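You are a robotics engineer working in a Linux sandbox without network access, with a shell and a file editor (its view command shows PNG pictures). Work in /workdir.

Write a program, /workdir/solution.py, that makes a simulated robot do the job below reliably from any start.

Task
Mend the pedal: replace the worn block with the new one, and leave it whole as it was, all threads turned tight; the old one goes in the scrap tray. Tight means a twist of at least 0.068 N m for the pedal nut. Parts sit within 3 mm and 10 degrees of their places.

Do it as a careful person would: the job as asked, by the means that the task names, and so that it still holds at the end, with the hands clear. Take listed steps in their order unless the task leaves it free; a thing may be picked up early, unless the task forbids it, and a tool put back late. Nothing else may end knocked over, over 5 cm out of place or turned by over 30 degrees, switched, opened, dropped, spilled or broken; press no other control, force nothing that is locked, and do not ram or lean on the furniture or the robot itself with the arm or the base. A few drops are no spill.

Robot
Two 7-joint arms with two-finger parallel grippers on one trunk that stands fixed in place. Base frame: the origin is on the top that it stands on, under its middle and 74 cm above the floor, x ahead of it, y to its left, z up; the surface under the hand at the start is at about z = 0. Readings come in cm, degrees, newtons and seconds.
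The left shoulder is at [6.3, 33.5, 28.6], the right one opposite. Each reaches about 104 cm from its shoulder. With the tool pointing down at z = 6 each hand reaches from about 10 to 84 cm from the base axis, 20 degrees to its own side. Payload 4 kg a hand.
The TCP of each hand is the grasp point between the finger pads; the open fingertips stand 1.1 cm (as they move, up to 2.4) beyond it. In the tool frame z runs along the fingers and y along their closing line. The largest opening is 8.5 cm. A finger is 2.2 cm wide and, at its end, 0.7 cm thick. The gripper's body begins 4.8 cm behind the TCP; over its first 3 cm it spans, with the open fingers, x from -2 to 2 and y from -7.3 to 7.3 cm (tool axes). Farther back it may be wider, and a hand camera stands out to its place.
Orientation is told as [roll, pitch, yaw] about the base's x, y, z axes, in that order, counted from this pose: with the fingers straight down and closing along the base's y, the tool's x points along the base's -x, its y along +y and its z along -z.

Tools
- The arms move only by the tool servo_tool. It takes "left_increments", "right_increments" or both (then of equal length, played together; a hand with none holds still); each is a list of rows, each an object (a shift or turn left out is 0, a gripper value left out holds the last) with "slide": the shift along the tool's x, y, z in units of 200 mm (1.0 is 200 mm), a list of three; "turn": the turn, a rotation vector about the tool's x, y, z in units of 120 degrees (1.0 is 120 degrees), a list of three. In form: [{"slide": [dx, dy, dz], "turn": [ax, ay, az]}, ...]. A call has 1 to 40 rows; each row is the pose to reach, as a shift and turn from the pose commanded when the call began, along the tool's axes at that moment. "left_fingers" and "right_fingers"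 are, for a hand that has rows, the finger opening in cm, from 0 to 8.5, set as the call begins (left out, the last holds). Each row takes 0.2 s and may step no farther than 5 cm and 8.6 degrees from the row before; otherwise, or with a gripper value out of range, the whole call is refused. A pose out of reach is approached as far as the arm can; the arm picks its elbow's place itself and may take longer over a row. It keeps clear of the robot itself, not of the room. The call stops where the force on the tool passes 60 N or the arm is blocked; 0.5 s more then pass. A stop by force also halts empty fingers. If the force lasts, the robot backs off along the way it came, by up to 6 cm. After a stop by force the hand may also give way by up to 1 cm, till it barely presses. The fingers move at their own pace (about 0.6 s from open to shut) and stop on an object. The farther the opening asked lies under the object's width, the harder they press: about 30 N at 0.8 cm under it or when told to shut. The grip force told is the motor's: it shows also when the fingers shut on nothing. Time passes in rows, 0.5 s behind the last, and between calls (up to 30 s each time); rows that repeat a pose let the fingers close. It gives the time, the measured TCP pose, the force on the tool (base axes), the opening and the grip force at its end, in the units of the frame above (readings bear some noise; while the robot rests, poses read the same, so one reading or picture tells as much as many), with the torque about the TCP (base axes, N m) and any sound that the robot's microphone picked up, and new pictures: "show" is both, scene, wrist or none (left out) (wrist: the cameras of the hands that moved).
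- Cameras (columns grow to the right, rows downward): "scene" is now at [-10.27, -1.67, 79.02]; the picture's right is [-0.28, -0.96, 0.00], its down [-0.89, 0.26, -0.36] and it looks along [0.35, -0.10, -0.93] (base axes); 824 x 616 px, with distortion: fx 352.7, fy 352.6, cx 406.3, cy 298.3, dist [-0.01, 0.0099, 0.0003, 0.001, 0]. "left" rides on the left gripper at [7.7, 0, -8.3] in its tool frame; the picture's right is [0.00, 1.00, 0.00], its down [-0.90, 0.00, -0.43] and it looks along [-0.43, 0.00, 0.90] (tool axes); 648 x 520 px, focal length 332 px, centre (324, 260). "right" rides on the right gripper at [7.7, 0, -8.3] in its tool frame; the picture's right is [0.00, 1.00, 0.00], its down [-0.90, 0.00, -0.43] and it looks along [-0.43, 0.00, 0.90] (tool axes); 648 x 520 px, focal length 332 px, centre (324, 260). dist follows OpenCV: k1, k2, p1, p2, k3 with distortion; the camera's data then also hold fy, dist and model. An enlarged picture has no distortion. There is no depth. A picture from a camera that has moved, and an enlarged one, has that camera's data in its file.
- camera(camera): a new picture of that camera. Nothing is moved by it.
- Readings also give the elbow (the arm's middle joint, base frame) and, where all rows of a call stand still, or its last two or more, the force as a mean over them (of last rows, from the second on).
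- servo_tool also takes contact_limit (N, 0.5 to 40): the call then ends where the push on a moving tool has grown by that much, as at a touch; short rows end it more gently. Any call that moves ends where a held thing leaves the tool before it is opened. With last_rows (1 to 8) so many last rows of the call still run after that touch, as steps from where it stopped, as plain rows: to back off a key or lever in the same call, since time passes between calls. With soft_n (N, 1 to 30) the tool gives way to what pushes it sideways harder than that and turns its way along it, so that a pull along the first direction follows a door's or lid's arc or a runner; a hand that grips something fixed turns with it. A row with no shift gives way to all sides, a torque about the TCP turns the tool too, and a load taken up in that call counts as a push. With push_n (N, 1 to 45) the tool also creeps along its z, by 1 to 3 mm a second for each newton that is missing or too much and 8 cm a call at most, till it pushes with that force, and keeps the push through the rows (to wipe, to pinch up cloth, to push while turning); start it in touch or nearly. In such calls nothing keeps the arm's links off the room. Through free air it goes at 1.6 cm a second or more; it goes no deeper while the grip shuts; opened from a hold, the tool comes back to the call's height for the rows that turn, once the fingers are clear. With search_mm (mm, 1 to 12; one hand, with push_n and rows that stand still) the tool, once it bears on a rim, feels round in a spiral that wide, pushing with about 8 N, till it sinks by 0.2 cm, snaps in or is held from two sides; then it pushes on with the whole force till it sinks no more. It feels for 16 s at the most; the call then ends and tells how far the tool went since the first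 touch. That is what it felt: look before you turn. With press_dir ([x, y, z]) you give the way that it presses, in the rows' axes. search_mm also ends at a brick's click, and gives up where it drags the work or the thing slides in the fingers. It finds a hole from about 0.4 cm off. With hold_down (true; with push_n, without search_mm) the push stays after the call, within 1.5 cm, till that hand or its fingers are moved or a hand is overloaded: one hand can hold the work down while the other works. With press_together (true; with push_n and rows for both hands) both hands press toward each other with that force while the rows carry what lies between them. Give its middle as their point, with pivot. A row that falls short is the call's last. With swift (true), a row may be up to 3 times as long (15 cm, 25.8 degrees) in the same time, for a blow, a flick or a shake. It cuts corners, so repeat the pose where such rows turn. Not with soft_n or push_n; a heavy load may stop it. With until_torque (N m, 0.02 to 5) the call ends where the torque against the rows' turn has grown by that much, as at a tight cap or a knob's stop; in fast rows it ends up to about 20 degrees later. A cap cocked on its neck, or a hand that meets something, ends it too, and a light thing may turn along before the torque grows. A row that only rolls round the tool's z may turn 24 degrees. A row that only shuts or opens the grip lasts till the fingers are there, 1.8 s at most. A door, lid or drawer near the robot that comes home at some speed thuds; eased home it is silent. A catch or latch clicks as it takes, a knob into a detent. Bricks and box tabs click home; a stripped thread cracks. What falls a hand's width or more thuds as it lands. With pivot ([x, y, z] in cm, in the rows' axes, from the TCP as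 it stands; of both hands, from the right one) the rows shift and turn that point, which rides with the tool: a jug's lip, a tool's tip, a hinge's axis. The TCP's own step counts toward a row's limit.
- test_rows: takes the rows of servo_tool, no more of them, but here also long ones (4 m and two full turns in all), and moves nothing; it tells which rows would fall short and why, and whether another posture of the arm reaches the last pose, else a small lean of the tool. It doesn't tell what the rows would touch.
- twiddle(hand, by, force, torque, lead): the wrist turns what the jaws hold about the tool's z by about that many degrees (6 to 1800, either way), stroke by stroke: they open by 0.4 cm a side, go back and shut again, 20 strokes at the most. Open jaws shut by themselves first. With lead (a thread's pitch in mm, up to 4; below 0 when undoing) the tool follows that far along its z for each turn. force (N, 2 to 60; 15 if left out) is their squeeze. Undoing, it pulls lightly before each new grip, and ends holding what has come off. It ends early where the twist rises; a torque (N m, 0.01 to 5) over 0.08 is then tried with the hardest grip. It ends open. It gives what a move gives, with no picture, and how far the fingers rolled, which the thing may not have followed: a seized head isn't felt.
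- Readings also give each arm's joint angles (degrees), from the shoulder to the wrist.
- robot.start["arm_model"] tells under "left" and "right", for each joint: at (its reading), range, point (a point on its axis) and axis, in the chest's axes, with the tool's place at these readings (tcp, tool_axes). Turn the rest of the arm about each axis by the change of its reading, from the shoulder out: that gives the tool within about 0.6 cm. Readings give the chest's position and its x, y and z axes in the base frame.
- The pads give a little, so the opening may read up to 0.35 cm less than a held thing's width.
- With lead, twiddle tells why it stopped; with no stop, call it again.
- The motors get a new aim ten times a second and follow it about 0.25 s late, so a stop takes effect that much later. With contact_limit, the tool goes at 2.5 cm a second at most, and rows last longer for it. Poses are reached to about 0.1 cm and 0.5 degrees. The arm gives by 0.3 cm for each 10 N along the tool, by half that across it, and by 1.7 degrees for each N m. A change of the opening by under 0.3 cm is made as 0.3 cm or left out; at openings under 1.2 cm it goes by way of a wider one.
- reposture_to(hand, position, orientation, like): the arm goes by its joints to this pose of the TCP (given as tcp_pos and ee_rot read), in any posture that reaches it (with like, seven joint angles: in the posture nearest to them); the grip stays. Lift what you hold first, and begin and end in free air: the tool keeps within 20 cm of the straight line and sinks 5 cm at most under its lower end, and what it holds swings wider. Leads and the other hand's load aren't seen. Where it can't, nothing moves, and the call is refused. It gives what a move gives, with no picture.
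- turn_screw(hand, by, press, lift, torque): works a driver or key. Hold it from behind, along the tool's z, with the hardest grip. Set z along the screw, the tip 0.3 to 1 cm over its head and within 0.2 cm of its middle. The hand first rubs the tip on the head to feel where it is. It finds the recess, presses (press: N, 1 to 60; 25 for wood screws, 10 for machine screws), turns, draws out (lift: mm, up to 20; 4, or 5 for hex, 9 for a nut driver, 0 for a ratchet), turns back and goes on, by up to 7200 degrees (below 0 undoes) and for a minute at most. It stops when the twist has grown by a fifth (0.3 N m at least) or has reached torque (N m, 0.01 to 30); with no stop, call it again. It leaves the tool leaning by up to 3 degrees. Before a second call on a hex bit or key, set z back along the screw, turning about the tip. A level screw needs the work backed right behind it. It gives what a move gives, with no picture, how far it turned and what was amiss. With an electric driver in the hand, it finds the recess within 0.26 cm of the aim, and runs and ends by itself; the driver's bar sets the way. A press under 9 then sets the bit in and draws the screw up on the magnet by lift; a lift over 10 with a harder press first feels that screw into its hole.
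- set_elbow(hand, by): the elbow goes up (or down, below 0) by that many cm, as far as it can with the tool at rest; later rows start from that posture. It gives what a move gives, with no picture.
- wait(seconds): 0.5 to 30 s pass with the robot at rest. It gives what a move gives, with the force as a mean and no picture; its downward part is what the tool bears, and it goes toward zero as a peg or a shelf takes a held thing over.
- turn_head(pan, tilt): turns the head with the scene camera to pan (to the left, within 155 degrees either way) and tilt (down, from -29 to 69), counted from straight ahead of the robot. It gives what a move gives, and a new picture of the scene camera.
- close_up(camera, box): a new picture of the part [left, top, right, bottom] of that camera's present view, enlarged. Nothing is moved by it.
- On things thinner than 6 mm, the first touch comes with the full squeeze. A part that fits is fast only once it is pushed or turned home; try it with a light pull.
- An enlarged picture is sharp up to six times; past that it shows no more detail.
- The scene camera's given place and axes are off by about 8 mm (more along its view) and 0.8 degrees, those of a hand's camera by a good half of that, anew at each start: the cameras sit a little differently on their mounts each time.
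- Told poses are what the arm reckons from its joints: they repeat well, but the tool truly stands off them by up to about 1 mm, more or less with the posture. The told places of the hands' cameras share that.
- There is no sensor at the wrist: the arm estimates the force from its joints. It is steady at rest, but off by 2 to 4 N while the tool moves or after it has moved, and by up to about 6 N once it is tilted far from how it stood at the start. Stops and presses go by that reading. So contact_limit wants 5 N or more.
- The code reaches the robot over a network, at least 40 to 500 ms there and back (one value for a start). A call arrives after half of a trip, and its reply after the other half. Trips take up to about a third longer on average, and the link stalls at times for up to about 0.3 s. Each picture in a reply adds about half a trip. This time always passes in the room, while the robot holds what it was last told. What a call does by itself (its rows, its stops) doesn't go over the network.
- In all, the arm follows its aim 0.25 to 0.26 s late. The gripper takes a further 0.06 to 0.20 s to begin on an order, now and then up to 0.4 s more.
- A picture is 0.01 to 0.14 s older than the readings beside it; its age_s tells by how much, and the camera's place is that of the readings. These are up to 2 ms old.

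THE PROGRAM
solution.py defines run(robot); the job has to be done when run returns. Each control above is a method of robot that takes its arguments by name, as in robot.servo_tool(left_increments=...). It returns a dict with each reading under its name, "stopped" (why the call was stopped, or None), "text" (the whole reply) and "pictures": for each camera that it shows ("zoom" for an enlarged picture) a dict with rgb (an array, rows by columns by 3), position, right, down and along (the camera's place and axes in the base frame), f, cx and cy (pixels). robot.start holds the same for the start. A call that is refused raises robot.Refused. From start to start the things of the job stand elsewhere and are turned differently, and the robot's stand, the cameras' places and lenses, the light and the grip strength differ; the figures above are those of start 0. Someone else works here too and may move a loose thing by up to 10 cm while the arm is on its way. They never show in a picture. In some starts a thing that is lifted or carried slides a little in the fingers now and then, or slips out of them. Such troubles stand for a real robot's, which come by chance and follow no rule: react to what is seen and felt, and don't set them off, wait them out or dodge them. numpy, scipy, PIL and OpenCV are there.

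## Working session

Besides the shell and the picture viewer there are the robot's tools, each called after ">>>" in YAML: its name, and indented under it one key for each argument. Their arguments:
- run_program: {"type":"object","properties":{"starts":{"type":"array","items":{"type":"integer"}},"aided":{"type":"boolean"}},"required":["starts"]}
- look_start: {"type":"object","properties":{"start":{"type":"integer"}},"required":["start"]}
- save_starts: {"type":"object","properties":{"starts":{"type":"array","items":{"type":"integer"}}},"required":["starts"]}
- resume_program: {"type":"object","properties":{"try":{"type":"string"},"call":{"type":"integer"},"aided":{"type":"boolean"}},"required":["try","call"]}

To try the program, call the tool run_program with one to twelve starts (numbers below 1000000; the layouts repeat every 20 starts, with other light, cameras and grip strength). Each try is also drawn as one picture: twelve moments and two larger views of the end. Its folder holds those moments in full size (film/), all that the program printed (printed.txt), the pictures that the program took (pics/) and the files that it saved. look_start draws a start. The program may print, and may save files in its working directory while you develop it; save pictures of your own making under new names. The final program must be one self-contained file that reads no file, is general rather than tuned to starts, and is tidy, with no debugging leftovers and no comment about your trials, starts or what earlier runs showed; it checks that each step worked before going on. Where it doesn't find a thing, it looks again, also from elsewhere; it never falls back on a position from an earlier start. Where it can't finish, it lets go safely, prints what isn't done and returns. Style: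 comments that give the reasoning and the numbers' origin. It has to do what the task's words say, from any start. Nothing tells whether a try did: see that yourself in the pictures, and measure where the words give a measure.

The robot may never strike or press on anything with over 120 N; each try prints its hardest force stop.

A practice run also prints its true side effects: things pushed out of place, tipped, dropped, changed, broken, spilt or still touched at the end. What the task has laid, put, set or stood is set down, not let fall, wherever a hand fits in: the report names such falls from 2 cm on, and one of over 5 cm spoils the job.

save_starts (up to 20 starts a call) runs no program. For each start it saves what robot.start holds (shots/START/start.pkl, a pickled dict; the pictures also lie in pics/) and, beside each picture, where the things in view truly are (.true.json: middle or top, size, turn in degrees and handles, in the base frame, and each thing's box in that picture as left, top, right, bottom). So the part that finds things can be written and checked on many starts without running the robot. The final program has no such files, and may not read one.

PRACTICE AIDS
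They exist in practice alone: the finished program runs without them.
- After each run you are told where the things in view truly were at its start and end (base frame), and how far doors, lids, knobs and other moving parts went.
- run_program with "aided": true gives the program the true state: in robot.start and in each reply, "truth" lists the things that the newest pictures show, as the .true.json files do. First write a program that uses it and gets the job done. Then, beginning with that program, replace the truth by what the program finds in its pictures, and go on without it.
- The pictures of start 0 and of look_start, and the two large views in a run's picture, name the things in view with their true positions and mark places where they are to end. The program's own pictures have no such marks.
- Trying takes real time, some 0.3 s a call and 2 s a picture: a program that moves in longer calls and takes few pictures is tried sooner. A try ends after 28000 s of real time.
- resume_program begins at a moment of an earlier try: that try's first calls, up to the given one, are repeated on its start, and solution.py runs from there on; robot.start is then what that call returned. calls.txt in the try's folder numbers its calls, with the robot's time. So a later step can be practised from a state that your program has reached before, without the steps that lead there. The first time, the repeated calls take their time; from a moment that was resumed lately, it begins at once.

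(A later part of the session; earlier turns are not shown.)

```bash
            options += [(cost[k] + 10 * max(1.2 - bare[k], 0) + abs(yaw - middle_yaw(places[k])) / 50, k, yaw)
                        for k in np.flatnonzero(bare > 0.4)]
        for need in (2, 1):
            for _, k, yaw in sorted(options):
                state = state_at(places[k], yaw)[0]
                if (in_reach(state) and clearance(state, opening, points) > need
                        and self.hand.can_follow(self.route(state))):
                    print('   spot for', name, np.round(state, 1), 'need', need)  #dev
                    return places[k], yaw
        raise Failed(f'there is no place to put the {name}')

    def choose_spot(self):
        """A place for the held part; as long as the plate is on the pedal, room is kept for it."""
        def plate_at(place, yaw):
            state, T = grasp(PLATE, resting(PLATE, place, yaw), yaw, 0)
            return state, put(T, PLATE_BODY)

        def held_at(place, yaw):
            state = self.state_for(place, yaw, self.putting_tilt())
            return state, put(tool_pose(state) @ self.in_hand, KINDS[self.held].body)

        marks = self.marks
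        if 'end plate' in self.seated and 'worn block' in self.seated:
            kept = resting(PLATE, *self.best_spot('end plate', plate_at, marks))
            marks = np.vstack([marks, put(kept, box(np.arange(-5, 5.1, 0.5), np.arange(-3.5, 3.6, 0.5), [0]))[:, :2]])
        return self.best_spot(self.held, held_at, marks)

    def set_down(self, place, yaw):
        """Puts the held part down by feel and looks how it lies; tells whether the way was free."""
        name, hand = self.held, self.hand
        self.travel(self.state_for(place, yaw, self.putting_tilt()) + (0, 0, 3.5, 0, 0))
        self.see_held()
        state = self.state_for(place, yaw, self.putting_tilt())
        hand.move(state + (0, 0, 2.5, 0, 0))
        if hand.feel(state[2] + 1, pace=0.5, over=state) or not hand.feel(state[2] - 1.6, over=state):
            hand.rise(2)
            return False
        DEV.say('set down ' + name)  #dev
        kind, T = KINDS[name], hand.pose @ self.in_hand
        ground = np.append(ground_under(kind, T)[:2], min(place[2], hand.place[2] - self.hang(hand.state)))
        self.release()
        self.lying[name] = resting(kind, ground, yaw, tipping(kind, T))
        hand.rise(self.over(kind, T, hand.state) + 1, pace=1)
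        self.see(name)
        return True

    def put_aside(self):
        for _ in range(3):
            if self.set_down(*self.choose_spot()):
                return
            self.survey()
        raise Failed(f'the {self.held} could not be put down')

    # ------------------------------------------------------------------------------- on the pedal

    def work_yaw(self):
        """The jaws close across the pedal, where there is room for the fingers."""
        return nearest(heading(self.pedal[:3, 0]) - 90, middle_yaw(self.pedal[:3, 3]), 180)

    def hover(self, y, opening=None, yaw=None):
        """Brings the hand and its load over a place on the pedal, and looks where that is now."""
        for _ in range(4):
            state = np.array([*self.on_pedal(y, PEDAL_TOP + 1.5), self.work_yaw() if yaw is None else yaw, 0])
            state[2] += max(self.hang(state), tip(0))
            self.travel(state, opening)
            if self.see_pedal():
                return
        raise Failed('the pedal does not stay put')

    def take_off(self, name):
        """Takes a part off its seat; tells whether there was one."""
        kind, hand, (y, foot) = KINDS[name], self.hand, self.seats[name]
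        if kind is NUT:
            return self.unscrew(name)
        for _ in range(2):
            self.hover(y, kind.width + 1.2)
            T = resting(kind, self.on_pedal(y, foot), self.work_yaw())
            # The fingertips reach past the thin plate, beside the axle's collar.
            state = grasp(kind, T, self.work_yaw(), 0)[0] - (0, 0, 0.3 * (kind is PLATE), 0, 0)
            hand.move(np.array([*state[:2], hand.place[2] - 0.6, *state[3:]]))
            if not hand.feel(state[2], pace=0.5, limit=8, over=state) and self.close_on(name, T):
                hand.rise(ROD_TOP - foot + 1.5, pace=0.6 if kind.height > 5 else 0.25)
                DEV.say('lifted ' + name, name.split()[-1], 'body')  #dev
                return True
            hand.grip(kind.width + 1.2)
        return False

    def on_nut(self, y, foot, yaw):
        """The state for gripping the nut at y whose foot is that high: tips just over its foot."""
        return np.array([*self.on_pedal(y, foot + 0.08 + tip(1)), yaw, 0])

    def roll_back(self, state):
        """Lets go of a nut, rolls back, and mends the hand's place if it has crept."""
        hand = self.hand
        rise = state[2] - hand.place[2]
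        hand.roll(state[3] - hand.yaw, rise if abs(rise) > 0.1 else 0, NUT_OPENING)
        if np.linalg.norm(hand.place - state[:3]) > 0.12 or abs(hand.yaw - state[3]) > 3:
            DEV.say('   back, off %s' % np.round(hand.state - state, 2))  #dev
            hand.move(state + (0, 0, 0.4, 0, 0))
            hand.move(state)

    def nut_is_free(self):
        """A lift of 0.2 cm pulls with 7 N at a nut that holds; the pedal would tip at 10 N."""
        hand = self.hand
        z, force = hand.place[2], hand.force[2]
        hand.play([((0, 0, -0.2), (0, 0, 0))] * 3)
        print('      pull dz %.2f dF %.1f' % (hand.place[2] - z, hand.force[2] - force))  #dev
        if hand.place[2] - z > 0.1 and not hand.feel(hand.place[2] + 0.6):
            return True
        hand.play([((0, 0, 0.2), (0, 0, 0))])
        return False

    def unscrew(self, name):
        """Tells whether there was a nut; if so, it ends in the hand."""
        hand, y = self.hand, self.seats[name][0]
        self.hover(y, NUT_OPENING)
        # Any yaw will do: the jaws slide round till they meet the flats.
        state = self.on_nut(y, PLATE_TOP, nearest(heading(self.pedal[:3, 0]), middle_yaw(hand.place) - STROKE / 2, 60))
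        hand.move(np.array([*state[:2], hand.place[2], *state[3:]]))
        hand.move(state + (0, 0, 1.8, 0, 0))
        if hand.feel(state[2], pace=0.4, limit=8, over=state):
            return False
        for stroke in range(1, 21):
            hand.roll(STROKE, LEAD, fingers=0)
            if not 0.85 < hand.width < 1.25:
                hand.grip(NUT_OPENING)
                return False
            # The rod stands 0.7 over the plate: the first four turns cannot free a nut that was home.
            if stroke * LEAD > 0.4 or name not in self.seated:
                self.in_hand = np.linalg.inv(hand.pose) @ resting(
                    NUT, self.on_pedal(y, min(PLATE_TOP + stroke * LEAD, ROD_TOP)), hand.yaw)
                if self.nut_is_free():
                    DEV.say('   undone in %d' % stroke, 'nut')  #dev
                    self.held = name
                    self.seated.discard(name)
                    hand.rise(1.5, pace=0.5)
                    return True
            state[2] += LEAD * (stroke * LEAD < 0.65)
            self.roll_back(state)
        raise Failed(f'the {name} does not come off')

    def offer(self, yaw=None, shift=(0, 0)):
        """Holds the part just over its rod or axle, and gives the height at which the two would
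        meet; or None, if the part has slid in the fingers."""
        hand, y = self.hand, self.seats[self.held][0]
        self.hover(y, yaw=yaw)
        if not self.see_held():
            return None
        if yaw is None:
            yaw = self.work_yaw() - np.degrees(np.arctan2(-self.in_hand[1, 0], -self.in_hand[0, 0]))
        aim = self.state_for(self.on_pedal(y, ROD_TOP) + (*shift, 0), yaw, self.upright_tilt())
        aim[2] = self.on_pedal(y, ROD_TOP)[2] + self.in_hand[2, 3]
        hand.move(aim + (0, 0, 1.0, 0, 0))
        hand.move(aim + (0, 0, 0.4, 0, 0))
        return aim[2]

    def slide_on(self):
        """Puts the held part on its seat and lets go; tells whether it went home."""
        hand, name = self.hand, self.held
        top = self.offer()
        if top is None:
            return False
        home = top - ROD_TOP + self.seats[name][1]
        hand.feel(home - 0.5)
        DEV.say('lowered %s: over home %.2f' % (name, hand.place[2] - home), name.split()[-1], 'body')  #dev
        for _ in range(2):
            if hand.place[2] - home > 0.3:
                # The holes have little play, and rubber doesn't slide down a chamfer by itself.
                hand.play([((0, 0, 0), (0, 0, 0))] * 2, push_n=6, search_mm=4)
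                DEV.say('searched %s: over home %.2f' % (name, hand.place[2] - home), name.split()[-1], 'body')  #dev
                hand.feel(home - 0.5)
        seated = abs(hand.place[2] - home) < 0.3
        if seated and KINDS[name] is CAP:
            hand.feel(home - 1.2, limit=18)             # it snaps in at 12 to 14 N
            seated = 'snap' in hand.reply['text']
        DEV.say('seated %s %s: over home %.2f' % (name, seated, hand.place[2] - home), name.split()[-1], 'body')  #dev
        if not seated:
            hand.rise(top + 1.5 - hand.place[2], pace=0.4)
            return False
        self.release()
        self.seated.add(name)
        hand.rise(3, pace=1)
        return True

    def start_thread(self):
        """Turns the held nut on its rod under a light push; tells whether it has caught."""
        hand, first = self.hand, 270
        for shift in ((0, 0), (0.15, 0), (-0.15, 0), (0, 0.15), (0, -0.15)):
            top = self.offer(middle_yaw(self.pedal[:3, 3]) + first / 2, shift)
            if top is None:
                break
            hand.feel(top - 0.6)
            DEV.say('   offered nut, sunk %.2f' % (top - hand.place[2]), 'nut')  #dev
            hand.roll(-first, push_n=4, pivot=[float(v) for v in self.in_hand[:3, 3]])
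            DEV.say('   started, sunk %.2f' % (top - hand.place[2]), 'nut')  #dev
            if not self.nut_is_free():
                return True
        return False

    def screw_on(self):
        """Screws the held nut down tight; tells whether it is.

        Once the nut stops, its flats prise the jaws apart.  At a squeeze of 20 N or more, on a
        lever of 0.58 cm (a flat's length), that takes at least 0.11 N m; 0.068 are asked for."""
        hand, name, y = self.hand, self.held, self.seats[self.held][0]
        if not self.start_thread():
            return False
        self.held = None
        self.seated.add(name)
        for stroke in range(1, 21):
            self.roll_back(self.on_nut(y, PLATE_TOP + 0.05, nearest(hand.yaw, middle_yaw(hand.place) + STROKE / 2, 60)))
            # It takes 6.5 turns in all.  Near the end, short steps keep the jaws from jumping a corner.
            steps = 1 if stroke < 9 else 9
            for step in range(steps):
                hand.roll(-STROKE / steps, -LEAD / steps, fingers=None if step else 0.5)
                if not 0.85 < hand.width < 1.09:
                    break
            DEV.say('   tighten %d/%d twist %.2f grip %.0f' % (stroke, step, hand.twist, hand.reply['right_gripper_force']), 'nut', 'body')  #dev
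            if not 0.85 < hand.width < 1.09:
                break
        tight = hand.width >= 1.09
        hand.grip(NUT_OPENING)
        hand.rise(2.5, pace=1)
        # A nut that has jammed on a crossed thread stands higher.
        if tight and abs(self.touch_top(y, PLATE_TOP + NUT.height)) < 0.2:
            return True
        self.seated.discard(name)
        self.unscrew(name)
        return False

    # ----------------------------------------------------------------------------------- in order

    def persist(self, step, name):
        """Repeats a step that tells whether it worked; a part that slips away is looked for."""
        for _ in range(10):
            try:
                if step(name):
                    return
            except Dropped:
                DEV.say('DROPPED ' + name)  #dev
                self.held = None
                self.seated.discard(name)
                self.hand.rest()
        raise Failed(f'the {name} cannot be got to its place')

    def in_tray(self, name):
        inside = put(np.linalg.inv(self.lying['tray']) @ self.lying[name], KINDS[name].body)
        return np.all(abs(inside[:, :2]) < (5.7, 5.3)) and inside[:, 2].min() < 1

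    def strip(self, name):
        self.survey()
        self.pick_up(name)
        self.put_aside()
        return True

    def scrap(self, name):
        self.survey()
        if name not in self.seated and self.search(name) and self.in_tray(name):
            return True
        self.pick_up(name)
        for _ in range(3):
            self.travel(self.state_for(self.lying['tray'][:3, 3] + (0, 0, 10), self.work_yaw(), self.putting_tilt()))
            if self.see('tray'):
                tray = self.lying['tray']
                yaw = nearest(heading(tray[:3, 0]), self.work_yaw(), 90)
                if self.set_down(np.append(tray[:2, 3], self.pedal[2, 3] + TRAY_FLOOR), yaw):
                    return name in self.lying and self.in_tray(name)
            self.survey()
        raise Failed(f'the {name} could not be put in the tray')

    def refit(self, name):
        if not self.held:
            self.pick_up(name)
        if self.see_held() and (self.screw_on() if KINDS[name] is NUT else self.slide_on()):
            return True
        # Whatever was amiss, a fresh grip from the board is the cure.
        if self.held:
            self.put_aside()
        return False

    def do(self):
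        self.spot_pedal()
        self.park_left_hand()
        if not any(self.calibrate() for _ in range(3)):
            raise Failed('the pedal could not be measured')
        for name in ('cap', 'first nut', 'second nut', 'end plate'):
            self.persist(self.strip, name)
        self.persist(self.scrap, 'worn block')
        for name in ('new block', 'end plate', 'first nut', 'second nut', 'cap'):
            self.persist(self.refit, name)
        self.overview()


def run(robot):
    job = Job(robot)
    try:
        job.do()
        print('The pedal is mended.')
        DEV.end()  #dev
    except Failed as failure:
        print(f'Not done: {failure}.')
        DEV.fail()  #dev
E
python3 - <<'E'
p='/workdir/src/c_hand.py';s=open(p).read()
a=s.index("def in_reach(");b=s.index("def tip(")
s=s[:a]+'''def wrist_distance(state):
    return np.linalg.norm(put(tool_pose(state), (0, 0, -WRIST)) - SHOULDER)


def in_reach(state, leeway=0):
    """The elbow's range lets the wrist be 24.3 to 73.5 from the shoulder; some is kept in hand."""
    wrist = put(tool_pose(state), (0, 0, -WRIST))
    return 27 - leeway < wrist_distance(state) < 72.5 + leeway and abs(state[3] - middle_yaw(wrist)) < 155


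'''+s[b:]
open(p,'w').write(s)
p='/workdir/src/a_geometry.py';s=open(p).read()
s=s.replace("BLOCK_SEAT = 4.7        # heights on the pedal: the blocks' feet,","BASE_TOP = 2.8          # heights on the pedal: the top of its base,\nBLOCK_SEAT = 4.7        # the blocks' feet,")
s=s.replace("PITCH = 0.1 ","TRAY_FLOOR = 0.4\nPITCH = 0.1 ")
open(p,'w').write(s)
p='/workdir/devlib.py';s=open(p).read()
s=s.replace("print('\\n'.join(['.'*99]*16))","s.end()")
s+='''
def _end(s): print(' '*1500+'.')
def _held_truth(s):
    j=s.job;key={'cap':'pedal cap'}.get(j.held,'pedal nut' if 'nut' in j.held else j.held)
    c=[t for t in getattr(s,'last',[]) if t['name']==key]
    if not c: return ''
    t=min(c,key=lambda t:np.linalg.norm(np.array(t['centre'])-j.hand.place))
    L=s.g['put'](np.linalg.inv(j.hand.pose),t['centre']);L[2]+=s.g['KINDS'][j.held].height/2
    return '%s foot~%s t%d (hand tilt %.0f)'%(key,np.round(L,2),t['tilt'],j.hand.tilt)
_Dev.end=_end;_Dev.held_truth=_held_truth;_Dev.before=lambda s,hand,rows,options:None
'''
s=s.replace("np.linalg.norm(L-s.grip[1])>0.2 or abs(t['tilt']-s.grip[2])>2.5)","np.linalg.norm(L-s.grip[1])>0.3 or abs(t['tilt']-s.grip[2])>2.5 and abs(j.hand.tilt)<2)")
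open(p,'w').write(s)
E
python3 build.py; python3 -m pyflakes solution.py 2>/dev/null | head
```

```text
built 1391 lines
```

```bash
cd /workdir && cat src/a_geometry.py src/b_vision.py
```

```text
"""Mend the pedal with the right hand: cap, nuts and end plate off, blocks swapped, all back on.

Every place comes from the cameras: the outline of a part's known shape is fitted to the edges
in a picture.  Heights are then settled by touch.  Lengths are in cm and angles in degrees.
"""
from collections import namedtuple
from dataclasses import dataclass, replace
from itertools import product

import cv2
import numpy as np
from scipy.spatial import cKDTree
from scipy.spatial.transform import Rotation


class Failed(Exception):
    """A step did not work."""


class Dropped(Failed):
    """The held part has left the fingers."""


# ------------------------------------------------------------------------------- poses and shapes

def turn(axis, degrees):
    return Rotation.from_euler(axis, degrees, degrees=True).as_matrix()


def pose(place=(0, 0, 0), axes=np.eye(3)):
    T = np.eye(4)
    T[:3, :3], T[:3, 3] = axes, place
    return T


def put(T, points):
    return np.asarray(points, float) @ T[:3, :3].T + T[:3, 3]


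def nudged(T, change, axes=np.eye(3)):
    """T shifted by change[:3] and turned about its own origin by change[3:], along these axes."""
    spin = Rotation.from_rotvec(axes @ change[3:], degrees=True).as_matrix()
    return pose(T[:3, 3] + axes @ change[:3], spin @ T[:3, :3])


def heading(vector):
    return np.degrees(np.arctan2(vector[1], vector[0]))


def nearest(angle, to, period):
    """The angle that equals this one up to whole periods and lies nearest to another."""
    return angle + period * np.round((to - angle) / period)


def lathe(profile, x=0.0, y=0.0, sides=36):
    """Points of an upright round body, from its (radius, height) pairs."""
    angles = np.arange(sides) * 2 * np.pi / sides
    return np.array([(x + r * np.cos(a), y + r * np.sin(a), z) for r, z in profile for a in angles])


def box(xs, ys, zs):
    return np.array(list(product(xs, ys, zs)), float)


def slab(x, y, profile):
    """A body with rounded upright edges: a lathed profile at each of the corners (±x, ±y)."""
    return np.vstack([lathe(profile, a, b, 12) for a in (-x, x) for b in (-y, y)])


# The parts' measures, taken from close pictures of them.  Each has its origin in the middle of
# its foot; the pedal and its end plate are long in y.
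ROD_Y = 3.3             # the rods stand this far from the axle
BASE_TOP = 2.8          # heights on the pedal: the top of its base,
BLOCK_SEAT = 4.7        # the blocks' feet,
PLATE_SEAT = 12.3       # the underside of the end plate,
PLATE_TOP = 12.6        # its top, which bears the nuts and the cap,
ROD_TOP = 13.3          # the ends of the rods and of the axle,
PEDAL_TOP = 14.0        # and the top of the cap
BOARD_TOP = 0.9         # over the table; only a first guess, till the pedal has been touched
TRAY_FLOOR = 0.4
PITCH = 0.1             # M6

# An outline is the rim of a convex set of points as the camera sees it.  Inside it the picture
# has the named colour (None: any colour that differs from the outside); the bodies in "behind"
# belong to the same thing and may hide it.
Outline = namedtuple('Outline', 'points colour samples behind', defaults=((),))


@dataclass(eq=False)
class Kind:
    body: np.ndarray
    outlines: list
    colour: str         # what gives it away in a whole picture
    width: float        # across the jaws
    height: float
    period: int         # the turn after which it looks the same
    grip: float = 0     # how far over its foot the fingertips hold it
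    falls: tuple = ()   # the angles at which it comes to rest when it is tipped over


CAP_BODY = lathe([(1.3, 0), (1.3, 1.0), (1.07, 1.4)])
CAP = Kind(CAP_BODY, [Outline(CAP_BODY, 'red', 60)], 'red', 2.6, 1.4, 30, 0.4, (90, 180))

NUT_BODY = np.vstack([lathe([(0.577, 0), (0.577, 0.5)], sides=6),
                      lathe([(0.46 * np.cos(e), 0.67 + 0.46 * np.sin(e))
                             for e in np.radians(range(0, 91, 15))], sides=24)])
NUT = Kind(NUT_BODY, [Outline(NUT_BODY, 'brass', 48)], 'brass', 1.0, 1.13, 60, 0, (90,))

# The plate is gripped across its middle, so here it lies with its length along the tool's x.
PLATE_BODY = np.vstack([lathe([(1.3, 0), (1.3, 0.3)], x) for x in (-ROD_Y, ROD_Y)]
                       + [box([0], (-1.7, 1.7), (0, 0.3))])
PLATE = Kind(PLATE_BODY, [Outline(PLATE_BODY, None, 110), Outline(lathe([(1.03, 0.3)]), None, 30)]
             + [Outline(lathe([(0.33, 0.3)], x), None, 12) for x in (-ROD_Y, ROD_Y)],
             'odd', 3.4, 0.3, 180)

BLOCK_BODY = np.vstack([box((-1.13, 1.13), (-1.13, 1.13), (0, 7.6)),
                        box((-1.2, 1.2), (-1.0, 1.0), (0.2, 7.4)),
                        box((-1.0, 1.0), (-1.2, 1.2), (0.2, 7.4))])
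BLOCK = Kind(BLOCK_BODY, [Outline(BLOCK_BODY, 'rubber', 110), Outline(lathe([(0.33, 7.6)]), None, 14)],
             'rubber', 2.4, 7.6, 90, 5.6, (90,))
WORN = replace(BLOCK, outlines=[outline._replace(colour=None) for outline in BLOCK.outlines], colour='odd')

TRAY_BODY = slab(4.7, 4.3, [(0.9, 0.2), (1.1, 2.8)])
TRAY = Kind(TRAY_BODY, [Outline(TRAY_BODY, 'green', 100)], 'green', 11.0, 2.8, 180)

BASE_BODY = slab(3.8, 4.8, [(0.2 * np.cos(e), 1.4 + np.sign(e) * 1.2 + 0.2 * np.sin(e))
                            for e in np.radians((-60, -30, -1, 1, 30, 60, 90))])
FRAME_BODY = slab(0.4, ROD_Y, [(1.3, 4.2), (1.3, PEDAL_TOP)])
PEDAL = Kind(np.vstack([BASE_BODY, FRAME_BODY]), [Outline(BASE_BODY, 'blue', 140, [FRAME_BODY])],
             'blue', 8.0, PEDAL_TOP, 180)

# While the pedal is whole, the cap and the plate give marks 10 cm nearer to the camera than the
# base.  Marks at two depths tell a camera that is shifted from one that is turned.
SEATED_CAP = Outline(CAP_BODY + (0, 0, PLATE_TOP), 'red', 60)
SEATED_PLATE = Outline(put(pose((0, 0, PLATE_SEAT), turn('z', 90)), PLATE_BODY), None, 100,
                       [SEATED_CAP.points] + [NUT_BODY + (0, y, PLATE_TOP) for y in (-ROD_Y, ROD_Y)])
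CAPPED_PEDAL = replace(PEDAL, outlines=PEDAL.outlines + [SEATED_CAP], colour='red')



def resting(kind, place, yaw, tipped=0):
    """The pose of a part that lies on the ground with its middle over a place."""
    axes = turn('z', yaw) @ turn('y', -tipped)
    if kind is NUT and tipped:
        axes = axes @ turn('z', 30)             # it lies on a flat, not on a corner
    middle = axes[:, 2] * kind.height / 2
    return pose(np.array(place) - (middle[0], middle[1], (kind.body @ axes[2]).min()), axes)


def ground_under(kind, T):
    """The place on the ground under a part's middle."""
    return np.append(put(T, (0, 0, kind.height / 2))[:2], put(T, kind.body)[:, 2].min())


def on_end(T):
    return abs(T[2, 2]) > 0.85

# ----------------------------------------------------------------------------------------- vision

def ramp(x, none, full):
    return np.clip((x - none) / (full - none), 0, 1).astype(np.float32)


def sample(image, pixels, outside=None):
    pixels = pixels.astype(np.float32)
    border = cv2.BORDER_REPLICATE if outside is None else cv2.BORDER_CONSTANT
    return cv2.remap(image, pixels[..., 0], pixels[..., 1], cv2.INTER_LINEAR,
                     borderMode=border, borderValue=outside or 0)


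class View:
    """A picture with its camera, its colour classes and the pixels that are hidden in it."""

    WOOD = np.array([0.24, 0.35])       # log(R/G) and log(G/B) of the board in neutral light

    def __init__(self, picture, mount=np.zeros(6), cast=np.zeros(2)):
        self.rgb = picture['rgb'].astype(np.float32)
        self.told = pose(picture['position'],
                         np.column_stack([picture[axis] for axis in ('right', 'down', 'along')]))
        self.f, self.centre = picture['f'], np.array([picture['cx'], picture['cy']]) - 0.5
        self.remount(mount)
        self.hidden = np.zeros(self.rgb.shape[:2], np.float32)
        self.paint(cast)

    def remount(self, mount):
        self.camera = nudged(self.told, mount, self.told[:3, :3])

    def paint(self, cast):
        """Ratios of the channels hardly change with shade or exposure; the 8 calms dark pixels."""
        self.log = np.log(cv2.GaussianBlur(self.rgb, (0, 0), 0.8) + 8)
        rg = self.log[..., 0] - self.log[..., 1] - cast[0]
        gb = self.log[..., 1] - self.log[..., 2] - cast[1]
        self.light = self.log.mean(2)
        warm = ramp(rg + gb, 0.1, 0.35)
        level = np.median(self.light[warm > 0.5]) if warm.mean() > 0.05 else np.median(self.light)
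        green = ramp(rg, 0, -0.25) * ramp(gb, 0, 0.2)
        self.colours = {
            'wood': warm * ramp(rg, 0.55, 0.4) * ramp(gb, 0.8, 0.6),
            'green': green,
            'blue': ramp(rg + gb, 0.55, 0.2) * (1 - green),     # its sides mirror the wood a little
            'red': ramp(rg - 0.5 * np.maximum(gb, 0), 0.2, 0.5),
            'brass': ramp(gb, 0.45, 0.75) * ramp(rg, -0.2, 0) * ramp(rg, 0.75, 0.55),
            'rubber': ramp(abs(rg) + abs(gb), 0.42, 0.2) * ramp(self.light - level, -0.1, -0.5)}
        # Steel and faded rubber have no colour of their own: they only differ from what is round them.
        around = np.log(cv2.medianBlur(self.rgb.astype(np.uint8), 71).astype(np.float32) + 8)
        change = self.log - around
        self.colours['odd'] = ramp(abs(change[..., 0] - change[..., 2]) + 0.3 * abs(change.mean(2)), 0.1, 0.35)

    def project(self, points):
        q = (points - self.camera[:3, 3]) @ self.camera[:3, :3]
        return q[..., :2] / np.maximum(q[..., 2:], 0.5) * self.f + self.centre

    def at_height(self, pixel, z):
        ray = self.camera[:3, :3] @ np.append((pixel - self.centre) / self.f, 1)
        return self.camera[:3, 3] + ray * (z - self.camera[2, 3]) / ray[2]

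    def pixels_per_cm(self, point):
        return self.f / ((point - self.camera[:3, 3]) @ self.camera[:3, 2])

    def cover(self, bodies):
        mask = np.zeros(self.rgb.shape[:2], np.uint8)
        for body in bodies:
            cv2.fillConvexPoly(mask, cv2.convexHull(self.project(body).round().astype(np.int32)), 1)
        return cv2.dilate(mask, np.ones((7, 7), np.uint8)).astype(np.float32)

    def contrast(self, colour, inner, outer):
        """How much two sets of pixels look like the inside and the outside of a part (up to 1)."""
        if colour:
            return sample(self.colours[colour], inner) - sample(self.colours[colour], outer)
        step = sample(self.log, inner) - sample(self.log, outer)
        return np.minimum(2 * np.linalg.norm(step, axis=-1), 1)

    def rim(self, outline, T):
        """Evenly spread points of an outline, in the part's frame, with their outward normals."""
        pixels = self.project(put(T, outline.points))
        a = cv2.convexHull(pixels.astype(np.float32), returnPoints=False).ravel()
        b = np.roll(a, -1)
        sides = pixels[b] - pixels[a]
        lengths = np.linalg.norm(sides, axis=1) + 1e-9
        ends = np.cumsum(lengths)
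        along = (np.arange(outline.samples) + 0.5) * ends[-1] / outline.samples
        k = np.searchsorted(ends, along)
        share = ((ends[k] - along) / lengths[k])[:, None]
        points = outline.points[a[k]] * share + outline.points[b[k]] * (1 - share)
        normals = sides[k, ::-1] * (1, -1) / lengths[k, None]
        keep = np.ones(len(k), bool)
        if outline.behind:
            mask = self.cover([put(T, body) for body in outline.behind])
            keep = sample(mask, self.project(put(T, points))[None])[0] < 0.5
        return points[keep], normals[keep]

    def edges(self, kind, T, reach):
        """For each visible rim point: the nearby edge in the picture, and whether there is one."""
        found = []
        for outline in kind.outlines:
            points, normals = self.rim(outline, T)
            if not len(points):
                continue
            pixels = self.project(put(T, points))
            steps = np.arange(-reach, reach + 0.5)
            line = pixels[:, None] + steps[:, None] * normals[:, None]
            strength = np.mean([self.contrast(outline.colour, line - d * normals[:, None],
                                              line + d * normals[:, None]) for d in (1, 2, 3, 4)], 0)
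            best = np.argmax(strength - 0.15 * abs(steps) / reach, 1)
            # The colour class picks the edge; the steepest change of the raw picture places it.
            fine = steps[best, None] + np.arange(-3, 3.1, 0.5)
            line = pixels[:, None] + fine[..., None] * normals[:, None]
            tangent = normals[:, None, ::-1] * (1, -1)
            profile = sum(sample(self.rgb, line + d * tangent) for d in (-1.5, -0.5, 0.5, 1.5))
            slope = ((profile[:, 2:] - profile[:, :-2]) ** 2).sum(2)
            weight = np.maximum(slope - 0.4 * slope.max(1, keepdims=True), 0) + 1e-6
            offset = (weight * fine[:, 1:-1]).sum(1) / weight.sum(1)
            seen = sample(self.hidden, pixels[None], outside=1)[0] < 0.5
            strong = strength[np.arange(len(best)), best] > 0.25
            found.append(np.column_stack([points, normals, (pixels * normals).sum(1) + offset,
                                          strong])[seen])
        return np.vstack(found) if found else np.zeros((0, 7))

    def misses(self, edges, T):
        """Distances in pixels from the rim points to their edges."""
        return (self.project(put(T, edges[:, :3])) * edges[:, 3:5]).sum(1) - edges[:, 5]


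def sweep(view, kind, poses, span, axes=np.eye(3)):
    """The pose, among these and their shifts within ±span, whose outline shows most contrast."""
    span, scale = np.array(span, float), view.pixels_per_cm(poses[0][:3, 3])
    step = max(span.max() / 10, 2.5 / scale)
    while True:
        shifts = box(*[np.arange(-(s // step), s // step + 1) * step for s in span]) @ axes.T
        gap = max(2.0, 0.8 * step * scale)
        results = []
        for T in poses:
            total, count = np.zeros(len(shifts)), np.zeros(len(shifts))
            for outline in kind.outlines:
                points, normals = view.rim(outline, T)
                if len(points):
                    pixels = view.project(put(T, points) + shifts[:, None])
                    seen = 1 - sample(view.hidden, pixels, outside=1)
                    contrast = view.contrast(outline.colour, pixels - gap * normals, pixels + gap * normals)
                    total += (contrast * seen).sum(1)
                    count += seen.sum(1)
            scores = total / (count + 30)       # a few lucky points must not beat a whole rim
            results.append((scores.max(), pose(shifts[scores.argmax()]) @ T))
        results.sort(key=lambda result: -result[0])
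        if step * scale < 4:
            return results[0][1]
        poses = [T for _, T in results[:4]]
        span, step = np.minimum(span, 1.5 * step), step / 3


def solve(misses, count, tolerance):
    """Robust least squares; the unknowns are in units of their prior spread."""
    x = np.zeros(count)
    for _ in range(5):
        r = misses(x)
        J = np.column_stack([(misses(x + e) - r) / 1e-3 for e in 1e-3 * np.eye(count)])
        # Neighbouring edge points err alike, so each counts as good to 2 pixels only.
        w = 1 / (1 + (r / tolerance) ** 2) / 2 ** 2
        x -= np.linalg.solve(J.T @ (w[:, None] * J) + np.eye(count), J.T @ (w * r) + x)
    return x


# quality: the share of the visible rim that lies on edges; seen: the visible share of the rim.
Fit = namedtuple('Fit', 'pose quality seen')


def fit(views, kind, start, spread, axes=np.eye(3), prior=None):
    """Moves a part till its outlines lie on the edges; spread limits its six ways to move."""
    spread, T = np.array(spread, float), start
    prior = start if prior is None else prior
    for reach in (8, 4, 3):
        edges = [view.edges(kind, T, reach) for view in views]
        strong = [e[e[:, 6] > 0] for e in edges]
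        base = T if reach == 8 else prior

        def misses(x):
            moved = nudged(base, x * spread, axes)
            return np.concatenate([view.misses(e, moved) for view, e in zip(views, strong)])

        T = nudged(base, solve(misses, 6, reach / 3) * spread, axes)
    hits = sum(((abs(view.misses(e, T)) < max(1.2, 0.03 * view.pixels_per_cm(T[:3, 3])))).sum()
               for view, e in zip(views, strong))
    visible = sum(len(e) for e in edges)
    result = Fit(T, hits / max(visible, 20), visible / len(views) / sum(o.samples for o in kind.outlines))
    DEV.fit(views, kind, result)  #dev
    return result


def blobs(view, colour, radius, most):
    """The pixels where a colour gathers over about that radius, the strongest first."""
    heat = cv2.GaussianBlur(view.colours[colour] * (1 - view.hidden), (0, 0), 0.6 * radius)
    size = 2 * int(2 * radius) + 1
    rows, columns = np.nonzero((heat >= cv2.dilate(heat, np.ones((size, size)))) & (heat > 0.25))
    found = []
    for k in np.argsort(-heat[rows, columns]):
        pixel = np.array([columns[k], rows[k]], float)
        if len(found) < most and all(np.linalg.norm(pixel - other) > 2 * radius for other in found):
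            found.append(pixel)
    return found
```

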